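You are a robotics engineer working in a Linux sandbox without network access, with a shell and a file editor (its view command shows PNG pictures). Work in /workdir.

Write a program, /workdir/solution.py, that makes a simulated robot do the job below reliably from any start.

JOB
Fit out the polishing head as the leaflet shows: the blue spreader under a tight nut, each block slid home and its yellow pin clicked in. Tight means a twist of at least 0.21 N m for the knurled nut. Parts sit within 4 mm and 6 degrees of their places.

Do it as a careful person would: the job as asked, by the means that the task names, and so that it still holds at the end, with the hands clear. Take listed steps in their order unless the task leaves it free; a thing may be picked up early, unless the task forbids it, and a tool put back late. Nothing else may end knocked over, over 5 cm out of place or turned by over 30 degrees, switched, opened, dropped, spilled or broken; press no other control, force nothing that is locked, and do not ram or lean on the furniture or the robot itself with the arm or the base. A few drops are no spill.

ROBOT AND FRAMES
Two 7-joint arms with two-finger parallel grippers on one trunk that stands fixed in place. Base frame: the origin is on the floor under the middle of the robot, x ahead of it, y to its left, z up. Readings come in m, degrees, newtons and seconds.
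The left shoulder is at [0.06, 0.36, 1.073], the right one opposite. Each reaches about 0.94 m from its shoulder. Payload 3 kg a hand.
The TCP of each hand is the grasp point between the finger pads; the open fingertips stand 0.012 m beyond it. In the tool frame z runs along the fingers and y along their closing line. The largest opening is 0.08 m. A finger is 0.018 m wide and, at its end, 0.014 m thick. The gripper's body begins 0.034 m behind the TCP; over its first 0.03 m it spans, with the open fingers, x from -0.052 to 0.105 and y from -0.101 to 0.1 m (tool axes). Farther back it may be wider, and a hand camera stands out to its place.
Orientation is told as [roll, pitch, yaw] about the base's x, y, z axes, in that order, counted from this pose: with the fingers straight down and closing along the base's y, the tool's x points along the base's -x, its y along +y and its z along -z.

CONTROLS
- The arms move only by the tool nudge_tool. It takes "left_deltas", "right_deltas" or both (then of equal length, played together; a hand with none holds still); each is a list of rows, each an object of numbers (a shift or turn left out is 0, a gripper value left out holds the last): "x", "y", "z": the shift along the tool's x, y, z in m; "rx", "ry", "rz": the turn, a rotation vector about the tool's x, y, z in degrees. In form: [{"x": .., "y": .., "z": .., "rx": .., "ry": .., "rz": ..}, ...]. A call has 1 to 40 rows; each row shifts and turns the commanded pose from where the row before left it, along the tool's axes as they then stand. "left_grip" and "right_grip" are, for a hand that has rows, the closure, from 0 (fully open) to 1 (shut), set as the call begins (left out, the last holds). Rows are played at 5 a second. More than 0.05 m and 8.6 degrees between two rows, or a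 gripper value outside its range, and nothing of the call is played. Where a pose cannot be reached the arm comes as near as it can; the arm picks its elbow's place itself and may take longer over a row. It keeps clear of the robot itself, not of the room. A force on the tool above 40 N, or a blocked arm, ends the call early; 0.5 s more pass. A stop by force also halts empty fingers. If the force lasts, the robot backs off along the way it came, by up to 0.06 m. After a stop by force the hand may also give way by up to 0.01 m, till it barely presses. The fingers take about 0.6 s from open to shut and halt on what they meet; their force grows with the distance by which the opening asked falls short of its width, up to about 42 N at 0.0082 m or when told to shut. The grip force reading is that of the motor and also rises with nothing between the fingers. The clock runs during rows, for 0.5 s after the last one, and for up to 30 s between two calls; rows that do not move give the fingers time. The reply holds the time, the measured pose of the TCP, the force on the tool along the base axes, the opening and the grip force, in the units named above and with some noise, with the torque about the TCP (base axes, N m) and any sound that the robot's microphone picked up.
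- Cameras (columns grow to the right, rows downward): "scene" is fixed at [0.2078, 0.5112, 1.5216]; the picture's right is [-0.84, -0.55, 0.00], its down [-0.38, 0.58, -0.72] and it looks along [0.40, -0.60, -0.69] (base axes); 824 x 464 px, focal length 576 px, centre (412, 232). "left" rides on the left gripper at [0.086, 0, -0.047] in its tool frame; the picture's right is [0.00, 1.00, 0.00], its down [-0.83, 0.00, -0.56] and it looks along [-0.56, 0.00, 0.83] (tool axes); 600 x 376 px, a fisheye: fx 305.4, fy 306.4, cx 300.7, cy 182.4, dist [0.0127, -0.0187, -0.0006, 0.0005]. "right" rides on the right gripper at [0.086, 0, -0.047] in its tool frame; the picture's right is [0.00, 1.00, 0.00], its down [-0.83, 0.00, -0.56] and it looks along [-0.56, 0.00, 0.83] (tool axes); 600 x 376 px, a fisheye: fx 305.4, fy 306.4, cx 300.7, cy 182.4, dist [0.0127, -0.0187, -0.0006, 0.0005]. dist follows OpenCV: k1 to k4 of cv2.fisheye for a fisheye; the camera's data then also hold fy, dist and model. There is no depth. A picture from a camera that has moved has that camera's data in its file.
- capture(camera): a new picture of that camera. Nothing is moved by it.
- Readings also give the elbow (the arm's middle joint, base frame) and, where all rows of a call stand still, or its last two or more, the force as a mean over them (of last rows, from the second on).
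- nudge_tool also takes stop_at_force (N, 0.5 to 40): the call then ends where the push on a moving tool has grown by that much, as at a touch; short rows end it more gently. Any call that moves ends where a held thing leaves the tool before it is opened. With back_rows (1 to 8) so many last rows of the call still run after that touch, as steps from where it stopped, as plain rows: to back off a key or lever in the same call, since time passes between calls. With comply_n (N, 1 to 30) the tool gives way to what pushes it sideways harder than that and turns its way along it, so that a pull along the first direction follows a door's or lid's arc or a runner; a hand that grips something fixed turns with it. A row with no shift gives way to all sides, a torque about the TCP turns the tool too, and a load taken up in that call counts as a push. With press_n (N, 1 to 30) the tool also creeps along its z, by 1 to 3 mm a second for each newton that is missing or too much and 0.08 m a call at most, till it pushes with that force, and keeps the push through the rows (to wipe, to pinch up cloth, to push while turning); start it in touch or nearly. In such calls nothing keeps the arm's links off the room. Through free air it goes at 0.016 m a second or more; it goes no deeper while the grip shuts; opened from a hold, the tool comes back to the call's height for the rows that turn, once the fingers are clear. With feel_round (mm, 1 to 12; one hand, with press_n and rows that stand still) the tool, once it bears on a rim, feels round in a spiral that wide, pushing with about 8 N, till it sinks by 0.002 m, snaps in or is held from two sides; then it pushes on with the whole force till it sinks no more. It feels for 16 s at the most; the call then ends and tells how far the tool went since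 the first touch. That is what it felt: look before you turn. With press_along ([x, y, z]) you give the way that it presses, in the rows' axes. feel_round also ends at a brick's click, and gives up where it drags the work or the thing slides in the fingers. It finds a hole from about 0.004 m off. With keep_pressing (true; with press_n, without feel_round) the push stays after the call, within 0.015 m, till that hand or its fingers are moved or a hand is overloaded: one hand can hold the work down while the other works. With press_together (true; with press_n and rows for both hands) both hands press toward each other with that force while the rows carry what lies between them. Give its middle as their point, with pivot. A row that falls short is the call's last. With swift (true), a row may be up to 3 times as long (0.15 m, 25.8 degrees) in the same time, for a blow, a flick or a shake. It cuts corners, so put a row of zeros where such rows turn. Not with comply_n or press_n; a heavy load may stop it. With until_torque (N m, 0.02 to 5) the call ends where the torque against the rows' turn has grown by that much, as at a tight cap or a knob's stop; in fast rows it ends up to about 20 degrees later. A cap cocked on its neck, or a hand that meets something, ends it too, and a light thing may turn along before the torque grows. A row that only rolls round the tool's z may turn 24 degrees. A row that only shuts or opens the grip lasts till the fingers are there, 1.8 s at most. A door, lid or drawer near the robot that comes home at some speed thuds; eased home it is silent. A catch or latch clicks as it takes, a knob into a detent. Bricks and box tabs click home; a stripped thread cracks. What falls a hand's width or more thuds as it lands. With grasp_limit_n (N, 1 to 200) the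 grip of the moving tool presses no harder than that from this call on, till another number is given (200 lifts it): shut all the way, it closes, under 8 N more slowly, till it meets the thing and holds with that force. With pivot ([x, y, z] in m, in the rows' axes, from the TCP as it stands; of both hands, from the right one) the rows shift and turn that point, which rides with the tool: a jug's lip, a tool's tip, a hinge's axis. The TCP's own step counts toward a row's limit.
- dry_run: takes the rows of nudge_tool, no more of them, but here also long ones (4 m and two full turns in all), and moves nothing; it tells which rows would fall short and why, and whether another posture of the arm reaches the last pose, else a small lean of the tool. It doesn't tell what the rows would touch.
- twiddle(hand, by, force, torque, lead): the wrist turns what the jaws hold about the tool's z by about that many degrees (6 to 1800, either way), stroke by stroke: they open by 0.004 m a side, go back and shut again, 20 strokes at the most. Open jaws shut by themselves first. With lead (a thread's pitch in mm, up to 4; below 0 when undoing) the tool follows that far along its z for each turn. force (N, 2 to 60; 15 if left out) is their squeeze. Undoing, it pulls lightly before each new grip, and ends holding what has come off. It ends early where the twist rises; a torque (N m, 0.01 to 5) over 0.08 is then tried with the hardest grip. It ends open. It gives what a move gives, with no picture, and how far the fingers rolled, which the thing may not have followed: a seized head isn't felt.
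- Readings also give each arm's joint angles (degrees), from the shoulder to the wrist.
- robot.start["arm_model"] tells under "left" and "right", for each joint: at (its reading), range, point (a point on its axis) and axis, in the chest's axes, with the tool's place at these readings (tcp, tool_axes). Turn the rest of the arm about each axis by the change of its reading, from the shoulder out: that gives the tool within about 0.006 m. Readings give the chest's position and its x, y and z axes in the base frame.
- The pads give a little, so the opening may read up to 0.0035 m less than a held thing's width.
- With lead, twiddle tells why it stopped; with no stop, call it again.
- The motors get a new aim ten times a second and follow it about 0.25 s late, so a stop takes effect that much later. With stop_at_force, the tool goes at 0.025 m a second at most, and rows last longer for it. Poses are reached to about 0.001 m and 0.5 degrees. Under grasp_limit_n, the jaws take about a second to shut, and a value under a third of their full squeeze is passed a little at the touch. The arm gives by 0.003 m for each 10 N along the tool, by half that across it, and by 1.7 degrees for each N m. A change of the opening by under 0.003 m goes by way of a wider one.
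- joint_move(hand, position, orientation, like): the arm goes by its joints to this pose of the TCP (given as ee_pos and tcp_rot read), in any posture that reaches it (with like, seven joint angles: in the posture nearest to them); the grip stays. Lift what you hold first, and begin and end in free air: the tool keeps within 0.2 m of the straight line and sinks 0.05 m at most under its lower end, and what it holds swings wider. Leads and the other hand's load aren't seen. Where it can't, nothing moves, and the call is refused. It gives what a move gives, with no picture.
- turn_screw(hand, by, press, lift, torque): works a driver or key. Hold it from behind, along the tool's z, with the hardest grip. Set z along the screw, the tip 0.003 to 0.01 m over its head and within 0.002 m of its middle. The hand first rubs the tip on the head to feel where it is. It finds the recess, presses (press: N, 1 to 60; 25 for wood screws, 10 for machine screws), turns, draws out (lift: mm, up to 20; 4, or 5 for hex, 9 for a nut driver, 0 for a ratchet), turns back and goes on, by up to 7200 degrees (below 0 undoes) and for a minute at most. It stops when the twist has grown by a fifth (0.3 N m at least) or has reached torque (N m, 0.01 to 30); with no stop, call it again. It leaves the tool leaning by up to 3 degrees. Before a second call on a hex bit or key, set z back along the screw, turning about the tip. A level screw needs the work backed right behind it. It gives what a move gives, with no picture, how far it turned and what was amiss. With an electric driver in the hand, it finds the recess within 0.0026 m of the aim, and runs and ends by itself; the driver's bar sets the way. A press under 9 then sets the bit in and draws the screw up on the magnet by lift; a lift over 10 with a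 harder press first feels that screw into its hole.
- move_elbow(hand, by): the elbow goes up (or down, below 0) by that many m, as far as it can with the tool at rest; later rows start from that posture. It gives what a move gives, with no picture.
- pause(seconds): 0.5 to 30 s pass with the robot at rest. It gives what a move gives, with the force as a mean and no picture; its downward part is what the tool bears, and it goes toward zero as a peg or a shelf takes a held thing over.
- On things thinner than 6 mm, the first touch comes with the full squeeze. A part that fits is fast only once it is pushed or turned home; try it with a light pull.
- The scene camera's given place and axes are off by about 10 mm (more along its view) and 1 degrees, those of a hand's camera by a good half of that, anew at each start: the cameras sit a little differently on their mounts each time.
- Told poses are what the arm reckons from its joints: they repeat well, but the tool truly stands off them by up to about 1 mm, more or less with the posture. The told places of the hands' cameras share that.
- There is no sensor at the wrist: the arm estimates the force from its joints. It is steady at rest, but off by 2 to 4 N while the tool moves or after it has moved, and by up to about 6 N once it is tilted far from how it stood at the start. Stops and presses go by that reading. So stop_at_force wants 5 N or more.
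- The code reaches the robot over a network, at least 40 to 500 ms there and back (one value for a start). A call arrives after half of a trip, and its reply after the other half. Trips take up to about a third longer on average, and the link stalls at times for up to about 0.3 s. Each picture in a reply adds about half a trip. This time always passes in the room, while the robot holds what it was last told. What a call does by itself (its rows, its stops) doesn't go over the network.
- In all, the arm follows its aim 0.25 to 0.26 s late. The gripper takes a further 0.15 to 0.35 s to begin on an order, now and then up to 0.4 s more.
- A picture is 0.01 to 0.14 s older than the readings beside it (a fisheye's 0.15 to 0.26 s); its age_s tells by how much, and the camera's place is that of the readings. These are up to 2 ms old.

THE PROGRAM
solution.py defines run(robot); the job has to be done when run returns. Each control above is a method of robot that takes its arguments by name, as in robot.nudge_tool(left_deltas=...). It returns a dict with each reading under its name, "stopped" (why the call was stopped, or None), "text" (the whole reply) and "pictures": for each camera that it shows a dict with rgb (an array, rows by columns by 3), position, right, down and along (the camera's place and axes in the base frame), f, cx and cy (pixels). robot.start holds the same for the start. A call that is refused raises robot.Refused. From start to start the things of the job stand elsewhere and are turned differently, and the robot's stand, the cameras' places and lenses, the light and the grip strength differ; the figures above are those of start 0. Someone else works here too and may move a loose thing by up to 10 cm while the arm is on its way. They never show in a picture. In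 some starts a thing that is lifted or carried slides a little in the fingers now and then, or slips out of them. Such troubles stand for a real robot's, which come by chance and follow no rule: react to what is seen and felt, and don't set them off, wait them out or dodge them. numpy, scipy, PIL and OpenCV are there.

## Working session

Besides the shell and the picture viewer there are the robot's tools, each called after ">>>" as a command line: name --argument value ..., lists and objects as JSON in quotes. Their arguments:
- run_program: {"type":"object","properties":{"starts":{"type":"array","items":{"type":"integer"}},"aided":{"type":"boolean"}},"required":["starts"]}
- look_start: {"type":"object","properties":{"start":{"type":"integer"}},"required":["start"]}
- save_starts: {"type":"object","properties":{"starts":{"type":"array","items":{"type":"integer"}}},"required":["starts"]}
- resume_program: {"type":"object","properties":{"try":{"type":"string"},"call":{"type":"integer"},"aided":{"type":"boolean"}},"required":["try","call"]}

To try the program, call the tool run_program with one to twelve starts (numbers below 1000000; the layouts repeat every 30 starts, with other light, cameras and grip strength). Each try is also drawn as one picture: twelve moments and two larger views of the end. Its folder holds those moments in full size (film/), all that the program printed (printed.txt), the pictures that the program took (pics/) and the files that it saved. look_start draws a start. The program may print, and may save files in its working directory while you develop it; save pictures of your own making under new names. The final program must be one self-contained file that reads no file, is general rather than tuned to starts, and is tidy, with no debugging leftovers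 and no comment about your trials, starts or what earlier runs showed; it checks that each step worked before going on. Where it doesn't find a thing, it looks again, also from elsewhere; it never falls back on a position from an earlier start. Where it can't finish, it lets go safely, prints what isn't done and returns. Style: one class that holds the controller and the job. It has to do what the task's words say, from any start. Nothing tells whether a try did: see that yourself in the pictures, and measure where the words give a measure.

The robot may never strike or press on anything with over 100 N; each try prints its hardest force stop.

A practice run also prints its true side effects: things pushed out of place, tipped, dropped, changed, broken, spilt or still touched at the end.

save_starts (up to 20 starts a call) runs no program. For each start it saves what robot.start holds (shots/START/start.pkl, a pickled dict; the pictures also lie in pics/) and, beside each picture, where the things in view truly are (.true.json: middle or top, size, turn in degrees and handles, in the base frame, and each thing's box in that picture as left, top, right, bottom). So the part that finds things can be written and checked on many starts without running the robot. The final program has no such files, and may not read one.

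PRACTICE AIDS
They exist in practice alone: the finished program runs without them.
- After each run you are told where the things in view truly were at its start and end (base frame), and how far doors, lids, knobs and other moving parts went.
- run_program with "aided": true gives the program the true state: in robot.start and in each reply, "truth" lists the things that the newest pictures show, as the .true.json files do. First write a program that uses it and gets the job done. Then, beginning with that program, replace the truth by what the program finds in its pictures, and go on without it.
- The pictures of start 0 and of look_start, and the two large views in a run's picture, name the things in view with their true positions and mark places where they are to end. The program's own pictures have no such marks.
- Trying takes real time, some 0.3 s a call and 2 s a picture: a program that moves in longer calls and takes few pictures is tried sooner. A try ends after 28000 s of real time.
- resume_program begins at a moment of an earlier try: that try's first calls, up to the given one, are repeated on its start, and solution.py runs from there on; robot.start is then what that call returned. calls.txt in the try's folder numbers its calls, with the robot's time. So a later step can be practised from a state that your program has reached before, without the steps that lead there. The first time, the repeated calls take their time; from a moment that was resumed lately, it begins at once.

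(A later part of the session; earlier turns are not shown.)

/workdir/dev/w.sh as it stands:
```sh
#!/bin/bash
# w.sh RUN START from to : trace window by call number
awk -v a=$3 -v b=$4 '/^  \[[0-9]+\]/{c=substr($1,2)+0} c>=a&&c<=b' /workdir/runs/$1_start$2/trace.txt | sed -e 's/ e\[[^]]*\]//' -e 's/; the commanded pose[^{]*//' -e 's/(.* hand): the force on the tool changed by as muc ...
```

```bash
cd /workdir/dev; wc -l part1.py part2.py; ./w.sh 023 230 285 340 200
```

```text
  660 part1.py
  951 part2.py
 1611 total
  [285] pause r {seconds: 0.5} t562.5 [0.3897 -0.3599 1.0529] [-0.1 -0.2 0.1] F[-0.7 0.1 0.5] Tz-0.11 w0.0477 q[0 -39 0 158 0 61 0]  
  [286] pic#48 left
    sag 0.0004
  [287] l {7} t565.2 [0.6117 -0.0281 0.7857] [0.0 35.1 -89.7] F[1.9 0.3 -2.6] Tz0.13 w0.015 q[32 61 16 66 -38 84 -32]  
< pick = True
> fit_pin <pin@[ 0.6112 -0.0283  0.7286] y0 t0 left lean35 off[0.    0.    0.037] turnNone way0 sw0.000 w0.016 cost134 yaws -90>-155 seat [0.8603 0.0416 0.7506] t0.0 final=True>
  [288] l {16} t569.2 [0.8595 0.0416 0.8176] [0.1 34.9 -155.1] F[0.6 0.7 -0.5] Tz0.15 w0.015 q[18 76 17 42 -57 49 -103]  
  [289] pause r {seconds: 0.5} t570.4 [0.3897 -0.3599 1.0529] [-0.1 -0.2 0.1] F[-0.7 -1.4 0.1] Tz0.03 w0.0477 q[0 -39 0 158 0 61 0]  
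  [290] pic#49 left
    sag -0.0002
  [291] l {4 stop_at_force: 10.0} t572.5 [0.8602 0.0418 0.8047] [0.2 34.9 -155.1] F[0.9 0.6 0.0] Tz0.14 w0.015 q[19 78 17 39 -56 49 -103]  
  [292] l {2 stop_at_force: 10.0} t573.6 [0.8606 0.0413 0.8049] [0.0 35.2 -154.8] F[0.6 -0.2 0.0] Tz0.14 w0.015 q[19 79 16 38 -56 50 -103]  
< bring = ([0.8605 0.0413 0.7873] -155.0520 35.0000)
  [293] l {9 stop_at_force: 6.0} t575.7 [0.8612 0.0417 0.7999] [0.4 35.3 -154.5] F[1.0 2.0 0.9] Tz-0.01 w0.015 q[19 80 16 37 -56 50 -103] STOP:row 6 force
  [294] l {5 press_n: 8.0 feel_round: 3.0} t593.1 [0.8628 0.0433 0.7956] [1.5 34.4 -151.1] F[1.3 -2.1 5.2] Tz0.19 w0.015 q[22 86 13 25 -49 53 -106]  {'left hand out of reach approached as far as the a
  [295] l {2 grip: 0.725} t595.1 [0.8629 0.0434 0.7959] [1.6 34.3 -150.9] F[2.9 1.5 1.6] Tz0.14 w0.022 q[22 85 11 28 -47 52 -105]  
  [296] l {5} t596.1 [0.8629 0.0434 0.7959] [1.6 34.3 -150.9] F[2.6 1.1 1.0] Tz0.15 w0.022 q[22 85 11 28 -47 52 -105]  {'left hand out of reach approached as far as the arm can': 'row 1 (row 1: the ar
> press_pin left
  [297] l {2 grip: 1.0} t597.7 [0.8629 0.0433 0.7959] [1.6 34.3 -150.9] F[2.1 0.8 0.7] Tz0.09 w0.015 q[22 85 11 28 -47 52 -105]  
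  [298] l {5 stop_at_force: 10.0} t599.5 [0.8602 0.0417 0.8161] [-0.1 35.1 -155.0] F[1.4 1.3 -1.4] Tz0.13 w0.015 q[24 75 2 42 -40 46 -106]  
  [299] l {2 stop_at_force: 10.0} t600.7 [0.8611 0.0419 0.8154] [-0.2 35.1 -155.1] F[1.5 1.3 -1.1] Tz0.09 w0.015 q[24 76 2 41 -40 46 -106]  
  [300] l {8 stop_at_force: 6.0} t603.1 [0.8614 0.0413 0.8012] [0.4 34.9 -154.8] F[1.9 1.4 0.3] Tz0.15 w0.015 q[24 79 2 38 -40 46 -107]  
  [301] l {5 press_n: 28.0} t604.9 [0.8657 0.0431 0.794] [1.4 35.0 -153.8] F[1.4 9.2 21.0] Tz0.25 w0.0152 q[24 84 2 30 -38 48 -108]  
  [302] l {5} t606.8 [0.8611 0.0408 0.8189] [-1.3 34.9 -155.3] F[1.1 0.5 -0.5] Tz0.17 w0.015 q[29 77 -10 39 -27 46 -110]  
  [303] l {2 grip: 0.375} t608.4 [0.8611 0.0409 0.8189] [-1.3 34.9 -155.3] F[1.1 0.4 -0.1] Tz0.24 w0.0499 q[29 77 -10 39 -27 46 -110]  
  [304] pause r {seconds: 0.5} t609.6 [0.3897 -0.3598 1.0529] [-0.1 -0.2 0.1] F[-0.6 0.3 -1.1] Tz-0.06 w0.0477 q[0 -39 0 158 0 61 0]  
  [305] pic#50 left
    measure <seat pin [0.8604 0.0412 0.7506] s0.00>
  [306] l {20 grip: 0.0} t614.9 [0.6867 0.0304 0.8887] [0.2 15.0 -27.4] F[2.1 -0.8 -0.4] Tz0.03 w0.0801 q[38 52 -15 66 12 79 -5]  
  [307] pause r {seconds: 0.5} t616.1 [0.3897 -0.3598 1.053] [-0.1 -0.2 0.1] F[-1.1 -0.4 -1.0] Tz-0.02 w0.0477 q[0 -39 0 158 0 61 0]  
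  [308] pic#51 left
    measure <seat pin [0.8607 0.0413 0.7506] s0.00>
  [309] l {19 grip: 0.0} t621.4 [0.7287 0.0001 0.8901] [0.1 9.9 -117.4] F[0.5 1.0 -0.7] Tz-0.02 w0.0801 q[32 51 -3 68 -9 62 -83]  
  [310] pause r {seconds: 0.5} t622.6 [0.3897 -0.3597 1.0529] [-0.1 -0.2 0.1] F[-1.8 -1.3 0.8] Tz-0.09 w0.0477 q[0 -39 0 158 0 61 0]  
  [311] pic#52 left
    measure <seat pin [0.8609 0.0415 0.7506] s0.00>
  [312] l {13 grip: 0.0} t626.5 [0.755 -0.0052 0.8904] [0.0 7.7 162.3] F[0.2 0.6 -0.6] Tz0.11 w0.0801 q[19 52 14 69 -15 53 -162]  
  [313] pause r {seconds: 0.5} t627.7 [0.3897 -0.3597 1.0529] [-0.1 -0.2 0.1] F[-1.3 0.0 0.7] Tz0.01 w0.0477 q[0 -39 0 158 0 61 0]  
  [314] pic#53 left
    measure <seat pin [0.8606 0.0414 0.7506] s0.00>
< is_seated = False
Trouble: the pin is not in its place
> recover <pin@[ 0.6112 -0.0283  0.7286] y0 t0 left lean35 off[0.    0.    0.037] turnNone way0 sw0.000 w0.016 cost134 yaws -90>-155 seat [0.8603 0.0416 0.7506] t0.0 final=True>
  [315] l {2 grip: 0.0} t629.4 [0.755 -0.0053 0.8903] [0.0 7.8 162.4] F[0.2 0.6 -0.4] Tz0.02 w0.0801 q[19 52 14 69 -15 53 -162]  
  [316] l {1} t630.4 [0.755 -0.0053 0.8903] [0.0 7.8 162.4] F[0.2 0.6 -0.6] Tz0.04 w0.0801 q[19 52 14 69 -15 53 -162]  
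  [317] l {7} t632.6 [0.7283 0.0095 0.9193] [0.0 7.8 162.4] F[1.2 1.0 -0.4] Tz0.09 w0.0801 q[16 43 15 81 -15 50 -162]  
  [318] joint l {} t637.4 [0.3598 0.6205 1.0526] [0.1 0.1 41.0] F[1.9 -1.1 0.5] Tz0.01 w0.0801 q[-40 -25 -1 147 0 58 0]  
  [319] r {13 grip: 0.0} t640.8 [0.7156 -0.026 0.9273] [0.0 0.1 27.0] F[-1.2 -0.9 1.1] Tz0.02 w0.0799 q[18 43 12 77 -10 61 5]  
  [320] pause r {seconds: 0.5} t642.0 [0.7155 -0.0259 0.9272] [0.0 0.1 26.9] F[-0.2 -1.2 0.2] Tz0.02 w0.0799 q[18 43 12 77 -10 61 5]  
  [321] pic#54 right
  [322] joint r {} t646.1 [0.3903 -0.3602 1.0527] [0.1 -0.2 0.2] F[0.1 -1.8 1.5] Tz-0.09 w0.0799 q[1 -39 -1 158 0 61 0]  
  [323] l {19 grip: 0.0} t650.8 [0.7791 0.0962 0.9244] [0.0 -4.9 -19.9] F[1.6 0.9 0.0] Tz0.04 w0.0801 q[4 48 24 72 -21 58 10]  
  [324] pause r {seconds: 0.5} t652.1 [0.39 -0.36 1.0529] [0.0 -0.1 0.2] F[1.0 -0.5 -0.2] Tz-0.09 w0.0799 q[1 -39 -1 158 0 61 0]  
  [325] pic#55 left
> examine pin [0.8353 0.0811 0.7331]
  [326] l {31 grip: 0.0} t659.9 [0.8031 0.0932 0.8568] [-0.1 22.1 160.0] F[1.9 0.7 0.0] Tz0.15 w0.0801 q[-11 60 41 80 -56 36 -151]  
  [327] pause r {seconds: 0.5} t661.1 [0.39 -0.3598 1.0529] [0.0 -0.1 0.2] F[-0.6 -0.8 0.4] Tz-0.03 w0.0799 q[1 -39 -1 158 0 61 0]  
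  [328] pic#56 left
  [329] l {25 grip: 0.0} t667.4 [0.8083 0.1044 0.8561] [-0.1 -10.0 -39.8] F[1.6 0.0 0.0] Tz0.01 w0.0801 q[1 58 26 68 -24 50 -12]  
  [330] pause r {seconds: 0.5} t668.7 [0.39 -0.3598 1.0529] [0.0 -0.1 0.2] F[-1.7 -0.3 1.0] Tz-0.13 w0.0799 q[1 -39 -1 158 0 61 0]  
  [331] pic#57 left
  [332] l {19 grip: 0.0} t673.7 [0.803 0.0688 0.8563] [-0.2 22.0 -159.8] F[1.5 1.8 0.7] Tz0.15 w0.0801 q[3 58 30 71 -55 49 -108]  
  [333] pause r {seconds: 0.5} t675.0 [0.39 -0.3599 1.0528] [0.0 -0.1 0.2] F[-0.3 0.9 0.0] Tz-0.1 w0.0799 q[1 -39 -1 158 0 61 0]  
  [334] pic#58 left
    locate <pin@[0.8422 0.1023 0.7276] y261.0 t90 s0.88>
> pick <pin@[ 0.6139 -0.1073  0.7286] y0 t0 right lean45 off[0.003 0.    0.037] turnNone way0 sw0.000 w0.016 cost163 yaws 60>225 seat [0.8603 0.0416 0.7506] t0.0 final=True>
  [335] l {7} t688.1 [0.8028 0.0686 0.9197] [-0.2 22.0 -159.8] F[2.0 0.3 -0.7] Tz0.15 w0.0801 q[2 53 32 72 -52 54 -110]  
  [336] joint l {} t691.7 [0.3598 0.6204 1.0533] [-0.1 -0.1 40.9] F[0.9 0.1 -0.8] Tz0.09 w0.0801 q[-40 -25 -1 147 0 58 0]  
  [337] r {14 grip: 0.65} t695.2 [0.6155 -0.1058 0.8143] [0.2 45.3 60.0] F[1.1 1.6 1.2] Tz-0.1 w0.0282 q[26 58 8 68 -26 97 -20]  
  [338] pause r {seconds: 0.5} t696.5 [0.6157 -0.1057 0.8148] [0.1 45.2 59.9] F[0.4 1.5 0.8] Tz-0.07 w0.0282 q[26 57 8 68 -26 97 -20]  
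  [339] pic#59 right
    measure <pin@[ 0.6136 -0.1079  0.7286] y0.0 t0 s0.99>
  [340] r {2} t698.3 [0.6152 -0.1058 0.8] [0.2 45.3 60.0] F[2.8 2.2 1.0] Tz-0.12 w0.0282 q[26 59 8 68 -26 96 -20]  
```

```bash
cd /workdir/dev; cat part1.py
```

```text
"""Fits out the polishing head: spreader, knurled nut, four abrasive blocks, four locking pins.

Lengths are in metres and angles in degrees. A pose of a hand is (TCP, yaw, lean): the tool is
turned by yaw about the vertical and leans about its closing line, the fingers towards the camera.
The place of a part is the middle of its underside; one that lies on its side is tilted towards its
yaw. A step that goes wrong raises RuntimeError.
"""
from collections import Counter
from functools import lru_cache
from itertools import product
from types import SimpleNamespace as Record

import cv2
import numpy as np
from scipy.optimize import least_squares
from scipy.spatial.transform import Rotation

UP = np.array([0.0, 0.0, 1.0])
HANDS = ("right", "left")
SIDE = {"right": 1.0, "left": -1.0}
OTHER = {"right": "left", "left": "right"}

# The bench and the head. Heights on the head count from the top of its disc.
BENCH_Z = 0.72
DISC_HEIGHT, DISC_RADIUS = 0.044, 0.105
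HOLE_ORBIT, HOLE_RADIUS = 0.094, 0.0042
RAIL_INNER, RAIL_OUTER, RAIL_START, RAIL_END, RAIL_TOP = 0.0185, 0.0285, 0.030, 0.066, 0.009
HUB_HALF, HUB_TOP, STUD_TOP = 0.030, 0.005, 0.022
BLOCK_ENTRY, BLOCK_HOME = 0.098, 0.057
PIN_SHANK = 0.013
LEAFLET_FOOT, LEAFLET_SLOPE = 0.14, 35.0
CARRY_HEIGHT, HOVER = 0.118, 0.05
CAMERA, FINGER_ROW = np.array([0.086, 0.0, -0.047]), 260
NUT_TORQUE, NUT_STROKE, THREAD_PITCH, THREAD_LENGTH = 0.26, 240.0, 0.0015, 0.008


# ---- geometry

def heading(angle):
    """The level unit vector at an angle from the base's x."""
    a = np.radians(angle)
    return np.stack([np.cos(a), np.sin(a), np.zeros_like(a)], -1)


def bearing(vector):
    return float(np.degrees(np.arctan2(vector[1], vector[0])))


def wrap(angle, period=360.0):
    return (angle + period / 2) % period - period / 2


def ramp(value, low, high):
    return np.clip((value - low) / (high - low), 0.0, 1.0)


def turned(yaw=0.0, pitch=0.0, roll=0.0):
    (cy, cp, cr), (sy, sp, sr) = (f(np.radians([yaw, pitch, roll])) for f in (np.cos, np.sin))
    return np.array([[cy * cp, cy * sp * sr - sy * cr, cy * sp * cr + sy * sr],
                     [sy * cp, sy * sp * sr + cy * cr, sy * sp * cr - cy * sr],
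                     [-sp, cp * sr, cp * cr]])


def tool_axes(yaw, lean, roll=0.0):
    return turned(yaw, lean, roll) * [-1.0, 1.0, -1.0]


def flat_distance(a, b):
    return float(np.hypot(a[0] - b[0], a[1] - b[1]))


def ring(radius, z):
    return radius * heading(np.arange(0.0, 360.0, 15.0)) + z * UP


def cylinder(radius, bottom, top):
    return np.r_[ring(radius, bottom), ring(radius, top)]


def rectangle(x, y, z):
    return np.array([[x, y, z], [-x, y, z], [-x, -y, z], [x, -y, z]])


def hole_places(centre, yaw):
    return centre + HOLE_ORBIT * heading(yaw + 90.0 * np.arange(4))


def fingertip_depth(lean):
    """How far the lowest edge of the fingers lies under the TCP."""
    return 0.012 * np.cos(np.radians(lean)) + 0.009 * abs(np.sin(np.radians(lean)))


@lru_cache(maxsize=None)
def hand_points(opening):
    """Points on the fingers, the gripper's body and its cameras in the tool frame, each with a margin."""
    points = []
    for z in np.linspace(0.012, -0.033, 16):
        thickness = np.interp(-z, [0.005, 0.02, 0.034], [0.0145, 0.023, 0.027])
        half = np.interp(-z, [0.005, 0.034], [0.009, 0.0105])
        points += [(x, side * (opening / 2 + y), z, 0.0)
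                   for x, y, side in product((-half, 0, half), np.linspace(0, thickness, 4), (-1, 1))]
    body = [(-0.02, -0.034), (0.0, -0.034), (0.02, -0.034), (-0.03, -0.06), (0.03, -0.06)]
    front = [(0.075, -0.053), (0.086, -0.046), (0.097, -0.040), (0.112, -0.065)]
    back = [(-0.053, -0.042), (-0.042, -0.042), (-0.03, -0.042), (-0.053, -0.065), (-0.053, -0.087)]
    for section, half, count in ((body, 0.1, 17), (front, 0.016, 3), (back, 0.045, 7)):
        points += [(x, y, z, 0.002) for (x, z), y in product(section, np.linspace(-half, half, count))]
    return np.array(points)


def gaps(points, columns):
    """Distances from points to upright columns (x, y, yaw, half length, half width, rounding, top)."""
    x, y, yaw, length, width, rounding, top = columns.T
    dx, dy, above = points[:, :1] - x, points[:, 1:2] - y, points[:, 2:3] - top
    c, s = np.cos(np.radians(yaw)), np.sin(np.radians(yaw))
    u, v = np.abs(dx * c + dy * s) - length + rounding, np.abs(dy * c - dx * s) - width + rounding
    aside = np.hypot(np.maximum(u, 0), np.maximum(v, 0)) + np.minimum(np.maximum(u, v), 0) - rounding
    return np.where((aside > 0) & (above > 0), np.hypot(aside, above), np.maximum(aside, above))


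def in_sight(eye, points, columns):
    """Which of the points no column hides from an eye."""
    shares = np.minimum(np.arange(0.003, 0.12, 0.005) / np.linalg.norm(eye - points[0]), 0.9)
    rays = points[:, None] + shares[None, :, None] * (eye - points)[:, None]
    near = columns[np.hypot(*(columns[:, :2] - points[0, :2]).T) - columns[:, 3] < 0.15]
    return (gaps(rays.reshape(-1, 3), near).min(1, initial=1.0) > -0.0005).reshape(len(points), -1).all(1)


# The loose things. hull: the convex shape that shows the colour. solids: columns as (half length,
# half width, rounding, top). rest: how high it stands over the bench. period: after how much it
# looks the same again. turns: the tool's yaws against the part, with the width between the pads.
# holds: where the fingertips' lowest edge may be, as (shift away from the camera, height).
# leans: those of the tool that suit it. tilts: how it may lie after a fall, and how unlikely that is.
KINDS = {
    "spreader": Record(colour="blue", hull=np.r_[cylinder(0.023, 0.0, 0.003), ring(0.02, 0.009)],
                       solids=[(0.023, 0.023, 0.023, 0.009)], rest=0.0, period=45.0,
                       turns=[(turn, 0.046) for turn in range(0, 360, 45)],
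                       holds=[(0.0, 0.0015), (0.006, 0.0015), (-0.006, 0.0015), (0.0, 0.004)],
                       leans=range(0, 31, 5), tilts={0: 0.0, 25: 0.08, 90: 0.08}),
    "nut": Record(colour="brass", hull=np.r_[ring(0.011, 0.0), cylinder(0.0148, 0.004, 0.016)],
                  solids=[(0.015, 0.015, 0.015, 0.016)], rest=0.0, period=None,
                  turns=[(turn, 0.030) for turn in range(0, 360, 5)],
                  holds=[(0.0, 0.004), (0.0, 0.009), (0.006, 0.004), (-0.004, 0.009)],
                  leans=range(0, 36, 5), tilts={0: 0.0, 35: 0.08, 90: 0.03, 180: 0.0}),
    "block": Record(colour="brown", hull=np.r_[rectangle(0.021, 0.017, 0.0056), rectangle(0.021, 0.017, 0.034),
                                               rectangle(0.019, 0.015, 0.036)],
                    solids=[(0.028, 0.023, 0.003, 0.0056), (0.021, 0.017, 0.0, 0.035)], rest=0.0, period=180.0,
                    turns=[(0, 0.034), (90, 0.042), (180, 0.034), (270, 0.042)],
                    holds=[(0.0, 0.017), (0.0, 0.021), (0.0, 0.025)],
                    leans=range(0, 36, 5), tilts={0: 0.0, 30: 0.1, 103: 0.08}),
    "pin": Record(colour="yellow", hull=np.r_[ring(0.006, PIN_SHANK), cylinder(0.008, 0.021, 0.036)],
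                  solids=[(0.008, 0.008, 0.008, 0.036)], rest=0.009, period=None,
                  turns=[(turn, 0.016) for turn in range(0, 360, 10)],
                  holds=[(0.0, 0.022), (0.003, 0.022), (-0.003, 0.022), (0.0, 0.025)],
                  leans=range(0, 46, 5), tilts={0: 0.0, 45: 0.06, 90: 0.0, 135: 0.06, 180: 0.04}),
    "rack": Record(colour="tan", hull=np.r_[rectangle(0.085, 0.022, 0), rectangle(0.085, 0.022, 0.022)],
                   solids=[(0.085, 0.022, 0.0, 0.022)], rest=0.0, period=180.0),
}
# The convex pieces of a thing that is not drawn well by its hull, and whether they show its colour.
PIECES = {"nut": [(cylinder(0.011, 0.0, 0.004), True), (cylinder(0.0148, 0.004, 0.016), True)],
          "pin": [(cylinder(0.004, 0.0, PIN_SHANK), False), (cylinder(0.006, PIN_SHANK, 0.02), True),
                  (cylinder(0.008, 0.02, 0.036), True)]}
COUNTS = {"spreader": 1, "nut": 1, "block": 4, "pin": 4}
LOOKALIKES = {"nut": ("pin", "rack"), "pin": ("nut",)}


def part(name, place, yaw=0.0, tilt=0.0, spin=0.0, **more):
    """A thing that is spun about its own axis, then tilted towards its yaw."""
    return Record(name=name, place=place, yaw=yaw, tilt=tilt, spin=spin, **more)


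def stopover(thing, place, yaw):
    """A seat on which a thing is set down on its way."""
    return part(thing.name, place, yaw, thing.tilt, thing.spin, entry=[place], leans=None, final=False)


def lacking(things):
    """How many parts of each kind the job needs besides the given ones."""
    return Counter(COUNTS) - Counter(thing.name for thing in things)


def is_same(thing, other):
    return thing.name == other.name and flat_distance(thing.place, other.place) < 0.012


def is_on(thing, seat):
    """Whether a thing stands on a seat, though it may not be all the way down."""
    offset = thing.place - seat.place
    return not thing.tilt and np.hypot(*offset[:2]) < 0.003 and abs(offset[2]) < 0.01


def is_overturned(thing):
    """Whether a thing lies so that only a change of hands can right it."""
    return thing.tilt == 180 and thing.name != "pin"


def righted(thing):
    """The tilt at which to set a thing down: flat if it is a fallen pin, else as near upright as a hand gets it."""
    return 90 if thing.name == "pin" and 0 < thing.tilt < 180 else max(0, thing.tilt - 65)


def at_rest(seat):
    """The thing that has been let go at a seat on the bench, once it has come to rest."""
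    tilt = 90 if seat.name == "pin" and 0 < seat.tilt < 180 else seat.tilt * (seat.tilt > 65)
    return part(seat.name, seat.place, seat.yaw, tilt, seat.spin * bool(tilt))


def attitude(thing):
    return turned(thing.yaw, thing.tilt) @ turned(thing.spin)


def hull_of(thing):
    return thing.place + KINDS[thing.name].hull @ attitude(thing).T


def middle_of(thing):
    return hull_of(thing).mean(0)


def extent_of(thing):
    """The lowest and the highest corner of the box around a thing, against its place and yaw."""
    corners = [rectangle(length, width, z) for length, width, _, top in KINDS[thing.name].solids for z in (0.0, top)]
    corners = np.concatenate(corners) @ attitude(changed(thing, yaw=0.0)).T
    return corners.min(0), corners.max(0)


def columns_of(thing):
    """The room that a thing takes up."""
    if thing.tilt:
        low, high = extent_of(thing)
        middle = thing.place + turned(thing.yaw) @ (low + high) / 2
        return [(*middle[:2], thing.yaw, *(high - low)[:2] / 2, 0.0, thing.place[2] + high[2])]
    return [(*thing.place[:2], thing.yaw, *solid[:3], thing.place[2] + solid[3]) for solid in KINDS[thing.name].solids]


def grasps(thing, seat):
    """The ways of holding a thing: the tool's lean and the TCP's place against the thing when it is upright.

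    With a sweep, the fingers come down wide open beside the thing and draw it to the TCP as they shut.
    A tilted thing is held across its axis, the tool turned its way or the other way, or else by its ends.
    """
    def grasp(lean, offset, width, cost, turn=None, way=0, sweep=0):
        return Record(lean=lean, offset=tuple(offset), width=width, turn=turn, way=way,
                      sweep=sweep * (0.036 - width / 2), cost=cost + 25 * abs(sweep))

    kind = KINDS[thing.name]
    radius, _, _, length = kind.solids[-1]
    widths = sorted({width for _, width in kind.turns})
    slides = thing.name != "block" and middle_of(thing)[2] < BENCH_Z + 0.02
    sweeps = [0, 1, -1] if slides and not seat.final else [0]
    if not thing.tilt:
        for lean, (rank, (shift, height)), width, sweep in product(seat.leans or kind.leans, enumerate(kind.holds),
                                                                   widths, sweeps):
            if not (seat.leans and shift):
                yield grasp(lean, (shift, 0.0, height + fingertip_depth(lean)), width,
                            abs(lean) + 8 * min(rank, 2) + 10 * (width != widths[0]), sweep=sweep)
        return
    heights = (0.012, 0.0145) if thing.tilt == 180 else (0.0, 0.005, 0.008)
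    for lean, way, above, sweep in product(range(-25, 51, 5), (1, -1), heights, sweeps):
        cost, last_lean = 0.008 * lean ** 2 + 400 * above, lean - way * (thing.tilt - seat.tilt)
        if -60 <= last_lean <= 65:
            yield grasp(lean - way * thing.tilt, above * UP @ turned(pitch=way * thing.tilt) + 0.8 * length * UP,
                        widths[bool(thing.spin)], cost + 0.008 * last_lean ** 2, 90 - 90 * way, way, sweep)
        if thing.tilt == seat.tilt == 90:
            offset = (sweep * radius / 2, -way * length / 2, above)
            yield grasp(lean, offset, length, cost + 20 + 10 * abs(sweep), 90 * way)


def holding(grasp, spot, yaw, sweep=0.0):
    """The pose in which a grasp holds a part that is at a spot."""
    tilt = grasp.way * spot.tilt
    return spot.place + turned(yaw, tilt) @ np.add(grasp.offset, [0, sweep, 0]), yaw, grasp.lean + tilt


def eye_of(pose):
    return pose[0] + tool_axes(*pose[1:]) @ CAMERA


def raised(pose, height):
    return pose[0] + height * UP, pose[1], pose[2]


def changed(record, **fields):
    return Record(**{**vars(record), **fields})


# ---- pictures

def project(view, points):
    """The pixels of points in the base frame."""
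    q = (np.asarray(points, float) - view.origin) @ view.axes
    r = np.hypot(q[..., 0], q[..., 1]) + 1e-12
    if view.dist is None:
        radius = r / np.maximum(q[..., 2], 1e-6)
    else:
        theta = np.arctan2(r, q[..., 2])
        radius = theta * np.polyval([*view.dist[::-1], 1.0], theta * theta)
    return view.centre + view.focal * q[..., :2] * (radius / r)[..., None]


def cast(view, pixels, z):
    """Where the rays through pixels meet the level z."""
    q = (np.asarray(pixels, float) - view.centre) / view.focal
    radius = np.hypot(q[..., 0], q[..., 1]) + 1e-12
    theta = np.arctan(radius)
    if view.dist is not None:
        for _ in range(8):
            theta = radius / np.polyval([*view.dist[::-1], 1.0], theta * theta)
    ray = np.concatenate([q * (np.sin(theta) / radius)[..., None], np.cos(theta)[..., None]], -1) @ view.axes.T
    return view.origin + ray * (z - view.origin[2]) / np.minimum(ray[..., 2:], -1e-6)


def sample(image, pixels):
    """The image's values at an array (rows by columns by 2) of pixels."""
    pixels = pixels.astype(np.float32)
    return cv2.remap(image, pixels[..., 0], pixels[..., 1], cv2.INTER_LINEAR, borderMode=cv2.BORDER_REPLICATE)


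def in_frame(view, pixels, border=2):
    rows, columns = view.rgb.shape[:2]
    u, v = pixels[..., 0], pixels[..., 1]
    return (u >= border) & (u <= columns - 1 - border) & (v >= border) & (v <= rows - 1 - border)


def remounted(view, mount):
    """The view with its camera shifted and turned on its mount."""
    return changed(view, origin=view.told_origin + view.told_axes @ mount[:3],
                   axes=view.told_axes @ Rotation.from_rotvec(mount[3:]).as_matrix())


def pixel_size(view, point):
< truncated lines 331-386 >
...rails.astype(np.float32), (0, 0), 0.003 / cell)
        scores.append(np.pad(cv2.matchTemplate(red, pattern, cv2.TM_CCOEFF_NORMED), half) * whole)
    return np.array(scores)


def find_hole(view, guess, radius, reach):
    """The middle of a dark round hole in a level face within reach of a guess, or None."""
    cell = 0.0004
    ticks = np.arange(-int((reach + 2 * radius) / cell), int((reach + 2 * radius) / cell) + 1) * cell
    patch = np.log(8 + sample(view.grey, project(view, level_grid(guess[0] + ticks, guess[1] + ticks, guess[2]))))
    span = int(1.5 * radius / cell)
    offsets = np.arange(-span, span + 1) * cell
    r = np.hypot(offsets[:, None], offsets[None, :])
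    inside, ring = (r < 0.85 * radius), (r > 1.15 * radius) & (r < 1.5 * radius)
    response = cv2.filter2D(patch, -1, (ring / ring.sum() - inside / inside.sum()).astype(np.float32))
    response[np.hypot(ticks[:, None], ticks[None, :]) > reach] = -np.inf
    i, j = np.unravel_index(np.argmax(response), response.shape)
    middle = np.array([guess[0] + ticks[i], guess[1] + ticks[j], guess[2]])
    spokes = heading(np.arange(0.0, 360.0, 10.0))
    steps = np.linspace(0.5 * radius, 1.5 * radius, 41)
    for _ in range(2):
        pixels = project(view, middle + spokes[:, None] * steps[None, :, None])
        slope = np.gradient(cv2.GaussianBlur(sample(view.grey, pixels), (9, 1), 2), axis=1)
        weight = np.maximum(slope - 0.5 * slope.max(1, keepdims=True), 0) + 1e-12
        edge = (weight * steps).sum(1) / weight.sum(1)
        usable = in_frame(view, pixels[:, -1]) & (slope.max(1) > 0.25 * np.median(slope.max(1)))
        design = np.c_[spokes[:, :2], np.ones(len(spokes))]
        for limit in (0.25, 0.12, 0.12):
            if usable.sum() < 24:
                return None
            fit = np.linalg.lstsq(design[usable], edge[usable], rcond=None)[0]
            usable &= np.abs(design @ fit - edge) < limit * radius
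        middle[:2] += fit[:2]
    clear = response[i, j] > 0.15 and usable.sum() >= 26 and abs(fit[2] / radius - 1) < 0.2
    return middle if clear else None


def outline(view, hull, place, axes, count=72):
    """Points of a convex part along its outline in a picture; their pixels and normals; which are in sight."""
    pixels = project(view, place + hull @ axes.T)
    order = cv2.convexHull(pixels.astype(np.float32), returnPoints=False)[:, 0]
    order = np.r_[order, order[0]]
    sides = np.diff(pixels[order], axis=0)
    run = np.r_[0, np.cumsum(np.hypot(*sides.T) + 1e-9)]
    along = (np.arange(count) + 0.5) * run[-1] / count
    points = np.stack([np.interp(along, run, column) for column in hull[order].T], -1)
    normals = sides[np.searchsorted(run, along) - 1] @ np.array([[0, -1], [1, 0]])
    spots = place + points @ axes.T
    return (points, project(view, spots), normals / (np.hypot(*normals.T)[:, None] + 1e-9),
            in_sight(view.origin, spots, view.blockers))


def likeness(view, kind, place, axes):
    """From 0 to 1, how well the part's colour fills its outline and ends there, as far as it is in sight."""
    _, pixels, normals, shown = outline(view, kind.hull, place, axes)
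    if not shown.any():
        return 0.0
    margin = max(2.0, 0.002 / pixel_size(view, place))
    middle = pixels[shown].mean(0)
    probes = np.array([pixels + margin * normals, pixels - margin * normals, middle + 0.65 * (pixels - middle)])
    outside, inside, core = (sample(view.masks[kind.colour], probes) * in_frame(view, probes[0]))[:, shown]
    return float(np.mean(inside * (1 - outside)) * (0.5 + 0.5 * core.mean()) * ramp(shown.mean(), 0.1, 0.5))


def colour_edges(view, kind, place, axes, reach):
    """Where the part's colour ends near its outline: points of the part, normals, and the edge's pixels."""
    points, pixels, normals, shown = outline(view, kind.hull, place, axes)
    steps = np.linspace(-1, 1, 41) * max(3.0, reach / pixel_size(view, place))
    probes = pixels[:, None] + steps[None, :, None] * normals[:, None]
    profile = sample(view.masks[kind.colour], probes) - 0.5
    falls = (profile[:, :-1] > 0) & (profile[:, 1:] <= 0) & in_frame(view, probes[:, 1:])
    found = np.flatnonzero(falls.any(1) & shown)
    at = np.argmin(np.where(falls, np.abs(steps[:-1]), np.inf), axis=1)[found]
    before, after = profile[found, at], profile[found, at + 1]
    offsets = steps[at] + (steps[1] - steps[0]) * before / (before - after)
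    return points[found], normals[found], pixels[found] + offsets[:, None] * normals[found]


def overlap(view, thing):
    """From 0 to 1, how well a drawing of a thing covers the patch of its colour, as far as that is in sight."""
    kind, middle = KINDS[thing.name], middle_of(thing)
    cell = np.linalg.norm(np.ptp(kind.hull, axis=0)) / 40 / pixel_size(view, middle)
    corner = project(view, middle) - 24 * cell
    pixels = corner + cell * np.stack(np.meshgrid(np.arange(48), np.arange(48)), -1)
    pieces = [(thing.place + hull @ attitude(thing).T, float(coloured))
              for hull, coloured in PIECES.get(thing.name, [(kind.hull, True)])]
    drawing = np.zeros((192, 192), np.float32)
    for points, colour in sorted(pieces, key=lambda piece: -np.linalg.norm(piece[0].mean(0) - view.origin)):
        cv2.fillConvexPoly(drawing, cv2.convexHull(np.int32(4 * (project(view, points) - corner) / cell + 2)), colour)
    drawing = cv2.resize(drawing, (48, 48), interpolation=cv2.INTER_AREA)
    seen = sample(view.masks[kind.colour], pixels)
    near = (cv2.dilate(drawing, np.ones((9, 9))) > 0) & in_frame(view, pixels)
    if not near.any():
        return 0.0
    shown = in_sight(view.origin, cast(view, pixels[near], middle[2] + 0.004), view.blockers)
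    both, either = (pick(drawing, seen)[near] @ shown for pick in (np.minimum, np.maximum))
    return float(both / max(either, 0.5 * drawing.sum()))


def fit_outline(views, kind, posed, spread):
    """Moves a part until its outline lies on the edge of its colour; posed makes a pose of the shifts."""
    def misfit(x):
        place, axes = posed(x)
        errors = [np.sum((project(view, place + points @ axes.T) - edges) * normals, 1)
                  for view, (points, normals, edges) in zip(views, marks)]
        return np.concatenate([*errors, x / spread])

    shifts = np.zeros(len(spread))
    for reach in (0.008, 0.004, 0.002, 0.0015):
        marks = [colour_edges(view, kind, *posed(shifts), reach) for view in views]
        if sum(len(mark[0]) for mark in marks) >= 12:
            scale = max(0.7, 0.25 * reach / pixel_size(views[-1], posed(shifts)[0]))
            shifts = least_squares(misfit, shifts, loss="cauchy", f_scale=scale, x_scale=spread, max_nfev=8).x
    return shifts


def star(view, place):
    """How the spreader is turned, from the eight bright points of its star, and how clearly they show."""
    angles = np.arange(0.0, 360.0, 5.0)
    pixels = project(view, place + 0.009 * UP + np.array([0.017, 0.0185, 0.02])[:, None, None] * heading(angles))
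    wave = np.mean(np.log(sample(view.grey, pixels) + 8).mean(0) * np.exp(8j * np.radians(angles)))
    return float(np.degrees(np.angle(wave)) / 8 - 5.6), abs(wave)


def right_way_round(views, thing):
    """A level spreader or nut, upside down if its upper face shows no star, or a boss round the hole."""
    height = KINDS[thing.name].solids[0][-1] * UP
    top = thing.place if thing.tilt else thing.place + height
    if thing.name == "spreader":
        overturned = np.median([star(view, top - height)[1] for view in views]) < 0.012
    else:
        spokes = np.arange(0.0075, 0.0126, 0.0005)[:, None, None] * heading(np.arange(0.0, 360.0, 10.0))
        holes = [(view, find_hole(view, top, 0.0052, 0.003)) for view in views]
        faces = [np.log(sample(view.grey, project(view, hole + spokes)) + 8) for view, hole in holes if hole is not None]
        overturned = np.median([np.quantile(np.ptp(face, axis=0), 0.75) for face in faces] or [0.0]) > 0.15
    return changed(thing, tilt=180, place=top) if overturned else changed(thing, tilt=0, place=top - height)


def exposure(view, thing):
    """The share of a thing's outline that is in sight."""
    _, pixels, _, shown = outline(view, KINDS[thing.name].hull, thing.place, attitude(thing))
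    return float(np.mean(shown & in_frame(view, pixels)))


def measure(views, guess, free_height=False):
    """A thing as the views show it near a guess."""
    def shifted(start, x):
        return changed(start, place=start.place + x[:3] * [1, 1, free_height], yaw=start.yaw + x[3] * turns)

    def fitted(start):
        def posed(x):
            return shifted(start, x).place, attitude(shifted(start, x))

        thing = shifted(start, fit_outline(views, kind, posed, np.array([0.02, 0.02, 0.005, 30.0])))
        return changed(thing, range=np.linalg.norm(thing.place - views[-1].origin),
                       score=min(likeness(view, kind, thing.place, attitude(thing)) for view in views))

    kind = KINDS[guess.name]
    turns = kind.period == 180 or guess.tilt % 180 != 0
    best = fitted(guess)
    if guess.name == "block" and not guess.tilt:
        best = max(best, fitted(changed(best, yaw=best.yaw + 90)), key=lambda thing: thing.score)
    if guess.name == "spreader" and not guess.tilt:
        best.yaw = star(views[-1], best.place)[0]
    return best


def is_gone(view, thing):
    """Whether a view shows the place of a thing from near, clear of the fingers and all else, and empty."""
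    return (np.linalg.norm(thing.place - view.origin) < 0.3 and project(view, hull_of(thing))[:, 1].max() < FINGER_ROW
            and exposure(view, thing) > 0.95 and measure([view], thing).score < 0.3)


def blobs(mask):
    """The area and the middle of each solid patch of a mask."""
    solid = cv2.morphologyEx(mask.astype(np.uint8), cv2.MORPH_OPEN, np.ones((7, 7)))
    _, _, stats, centres = cv2.connectedComponentsWithStats(solid)
    return zip(stats[1:, cv2.CC_STAT_AREA], centres[1:])


def outline_area(view, kind, place):
    return cv2.contourArea(outline(view, kind.hull, place, np.eye(3))[1].astype(np.float32))


def traces(view, name, known, bench):
    """Where a part may lie: the patches of its colour that no known thing accounts for, the likeliest first."""
    kind = KINDS[name]
    mask = (view.masks[kind.colour] > 0.5).astype(np.uint8)
    for patch in cv2.findContours(mask, cv2.RETR_EXTERNAL, cv2.CHAIN_APPROX_SIMPLE)[0]:
        cv2.fillPoly(mask, [cv2.convexHull(patch) if name == "pin" else patch], 1)
    for thing in known:
        if thing.name in (name, *LOOKALIKES.get(name, ())):
            _, pixels, normals, _ = outline(view, KINDS[thing.name].hull, thing.place, attitude(thing))
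            cv2.fillConvexPoly(mask, np.round(pixels + 3 * normals).astype(np.int32), 0)
    found = []
    for area, centre in blobs(mask):
        ray = np.array([cast(view, centre, z) for z in bench + np.arange(0.1, 0.0, -0.002)])
        ground = ray[np.argmax(np.r_[gaps(ray[:-1], view.blockers).min(1) < 0, True]), 2]
        spot = cast(view, centre, ground + 0.5 * np.ptp(kind.hull[:, 2]))
        size = area / outline_area(view, kind, spot)
        if 0.3 < size < 1.8 and np.linalg.norm(spot - view.origin) < 0.45:
            found.append((abs(np.log(size)), spot))
    return [spot for _, spot in sorted(found, key=lambda pair: pair[0])]


def resting_height(thing, columns, bench):
    """Of the heights at which something near would bear a thing, the one nearest to its own."""
    low, _ = extent_of(thing)
    tops = columns[gaps(middle_of(thing)[None] * [1, 1, 0], columns)[0] < -low[1], 6]
    heights = np.r_[bench, tops] - low[2]
    if thing.name == "pin" and not thing.tilt:
        heights = np.r_[heights, tops - PIN_SHANK]
    return heights[np.argmin(np.abs(heights - thing.place[2] - 0.001))]


def locate(views, name, spot, bench):
    """A part that lies anyhow on the first view's line of sight through a spot, as all views show it."""
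    def colour(point):
        probes = point + 0.6 * (kind.hull - kind.hull.mean(0))
        return sum(sample(view.masks[kind.colour], project(view, probes[None])).mean() for view in views)

    def centred(yaw, tilt, spin):
        return part(name, middle - middle_of(part(name, np.zeros(3), yaw, tilt, spin)), yaw, tilt, spin)

    def rating(thing):
        return np.mean(sorted(overlap(view, thing) for view in views)[-3:])

    def drop(thing):
        return thing.place[2] - resting_height(thing, views[0].blockers, bench)

    kind = KINDS[name]
    line = np.array([cast(views[0], project(views[0], spot), z) for z in spot[2] + np.arange(-0.05, 0.05, 0.002)])
    weights = np.array([colour(point) for point in line])
    middle = np.average(line, axis=0, weights=np.maximum(weights - 0.9 * weights.max(), 0) + 1e-9)
    fits = []
    for tilt in kind.tilts:
        for spin in (0.0, 90.0) if name == "block" and tilt else (0.0,):
            first = max((centred(yaw, tilt, spin) for yaw in range(0, 360, 15)), key=rating)
            for start in (first, centred(first.yaw + 180, tilt, spin))[:2 if tilt % 180 else 1]:
                fits.append(measure(views, start, free_height=True))
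    best = max(fits, key=lambda fit: rating(fit) - kind.tilts[fit.tilt]
               - np.interp(drop(fit), [-0.05, -0.003, 0.003, 0.006], [1.0, 0.0, 0.0, 0.07]))
    if name in ("spreader", "nut") and best.tilt % 180 == 0:
        best = right_way_round(views, best)
    if abs(drop(best)) < 0.005:
        best = measure(views, changed(best, place=best.place - drop(best) * UP))
    return changed(best, score=rating(best))


def sag(view, thing):
    """How far below its place a view shows a thing that can only have slid straight down."""
    depths = np.arange(-0.003, 0.0141, 0.001)
    scores = np.array([likeness(view, KINDS[thing.name], place, attitude(thing))
                       for place in thing.place - depths[:, None] * UP])
    return float(np.average(depths, weights=np.maximum(scores - 0.85 * scores.max(), 0) + 1e-9))


def detect(view, bench):
    """The things that stand upright on the bench in a view."""
    found = []
    for name, kind in KINDS.items():
        height = kind.hull[:, 2].mean()
        for area, centre in blobs(view.masks[kind.colour] > 0.5):
            place = cast(view, centre, bench + kind.rest + height) - height * UP
            if np.linalg.norm(place - view.origin) > 0.5 or not 0.4 < area / outline_area(view, kind, place) < 1.6:
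                continue
            yaws = np.arange(0.0, 180.0, 9.0) if kind.period == 180 else [0.0]
            yaw = max(yaws, key=lambda yaw: likeness(view, kind, place, turned(yaw)))
            thing = measure([view], part(name, place, yaw, pixel=centre))
            if thing.score > (0.5 if name in ("rack", "spreader") else 0.65):
                found.append(thing)
    return [thing for thing in found if thing.name == "rack" or
            not any(other.score > thing.score and np.hypot(*(other.pixel - thing.pixel)) < 6 for other in found)]
```

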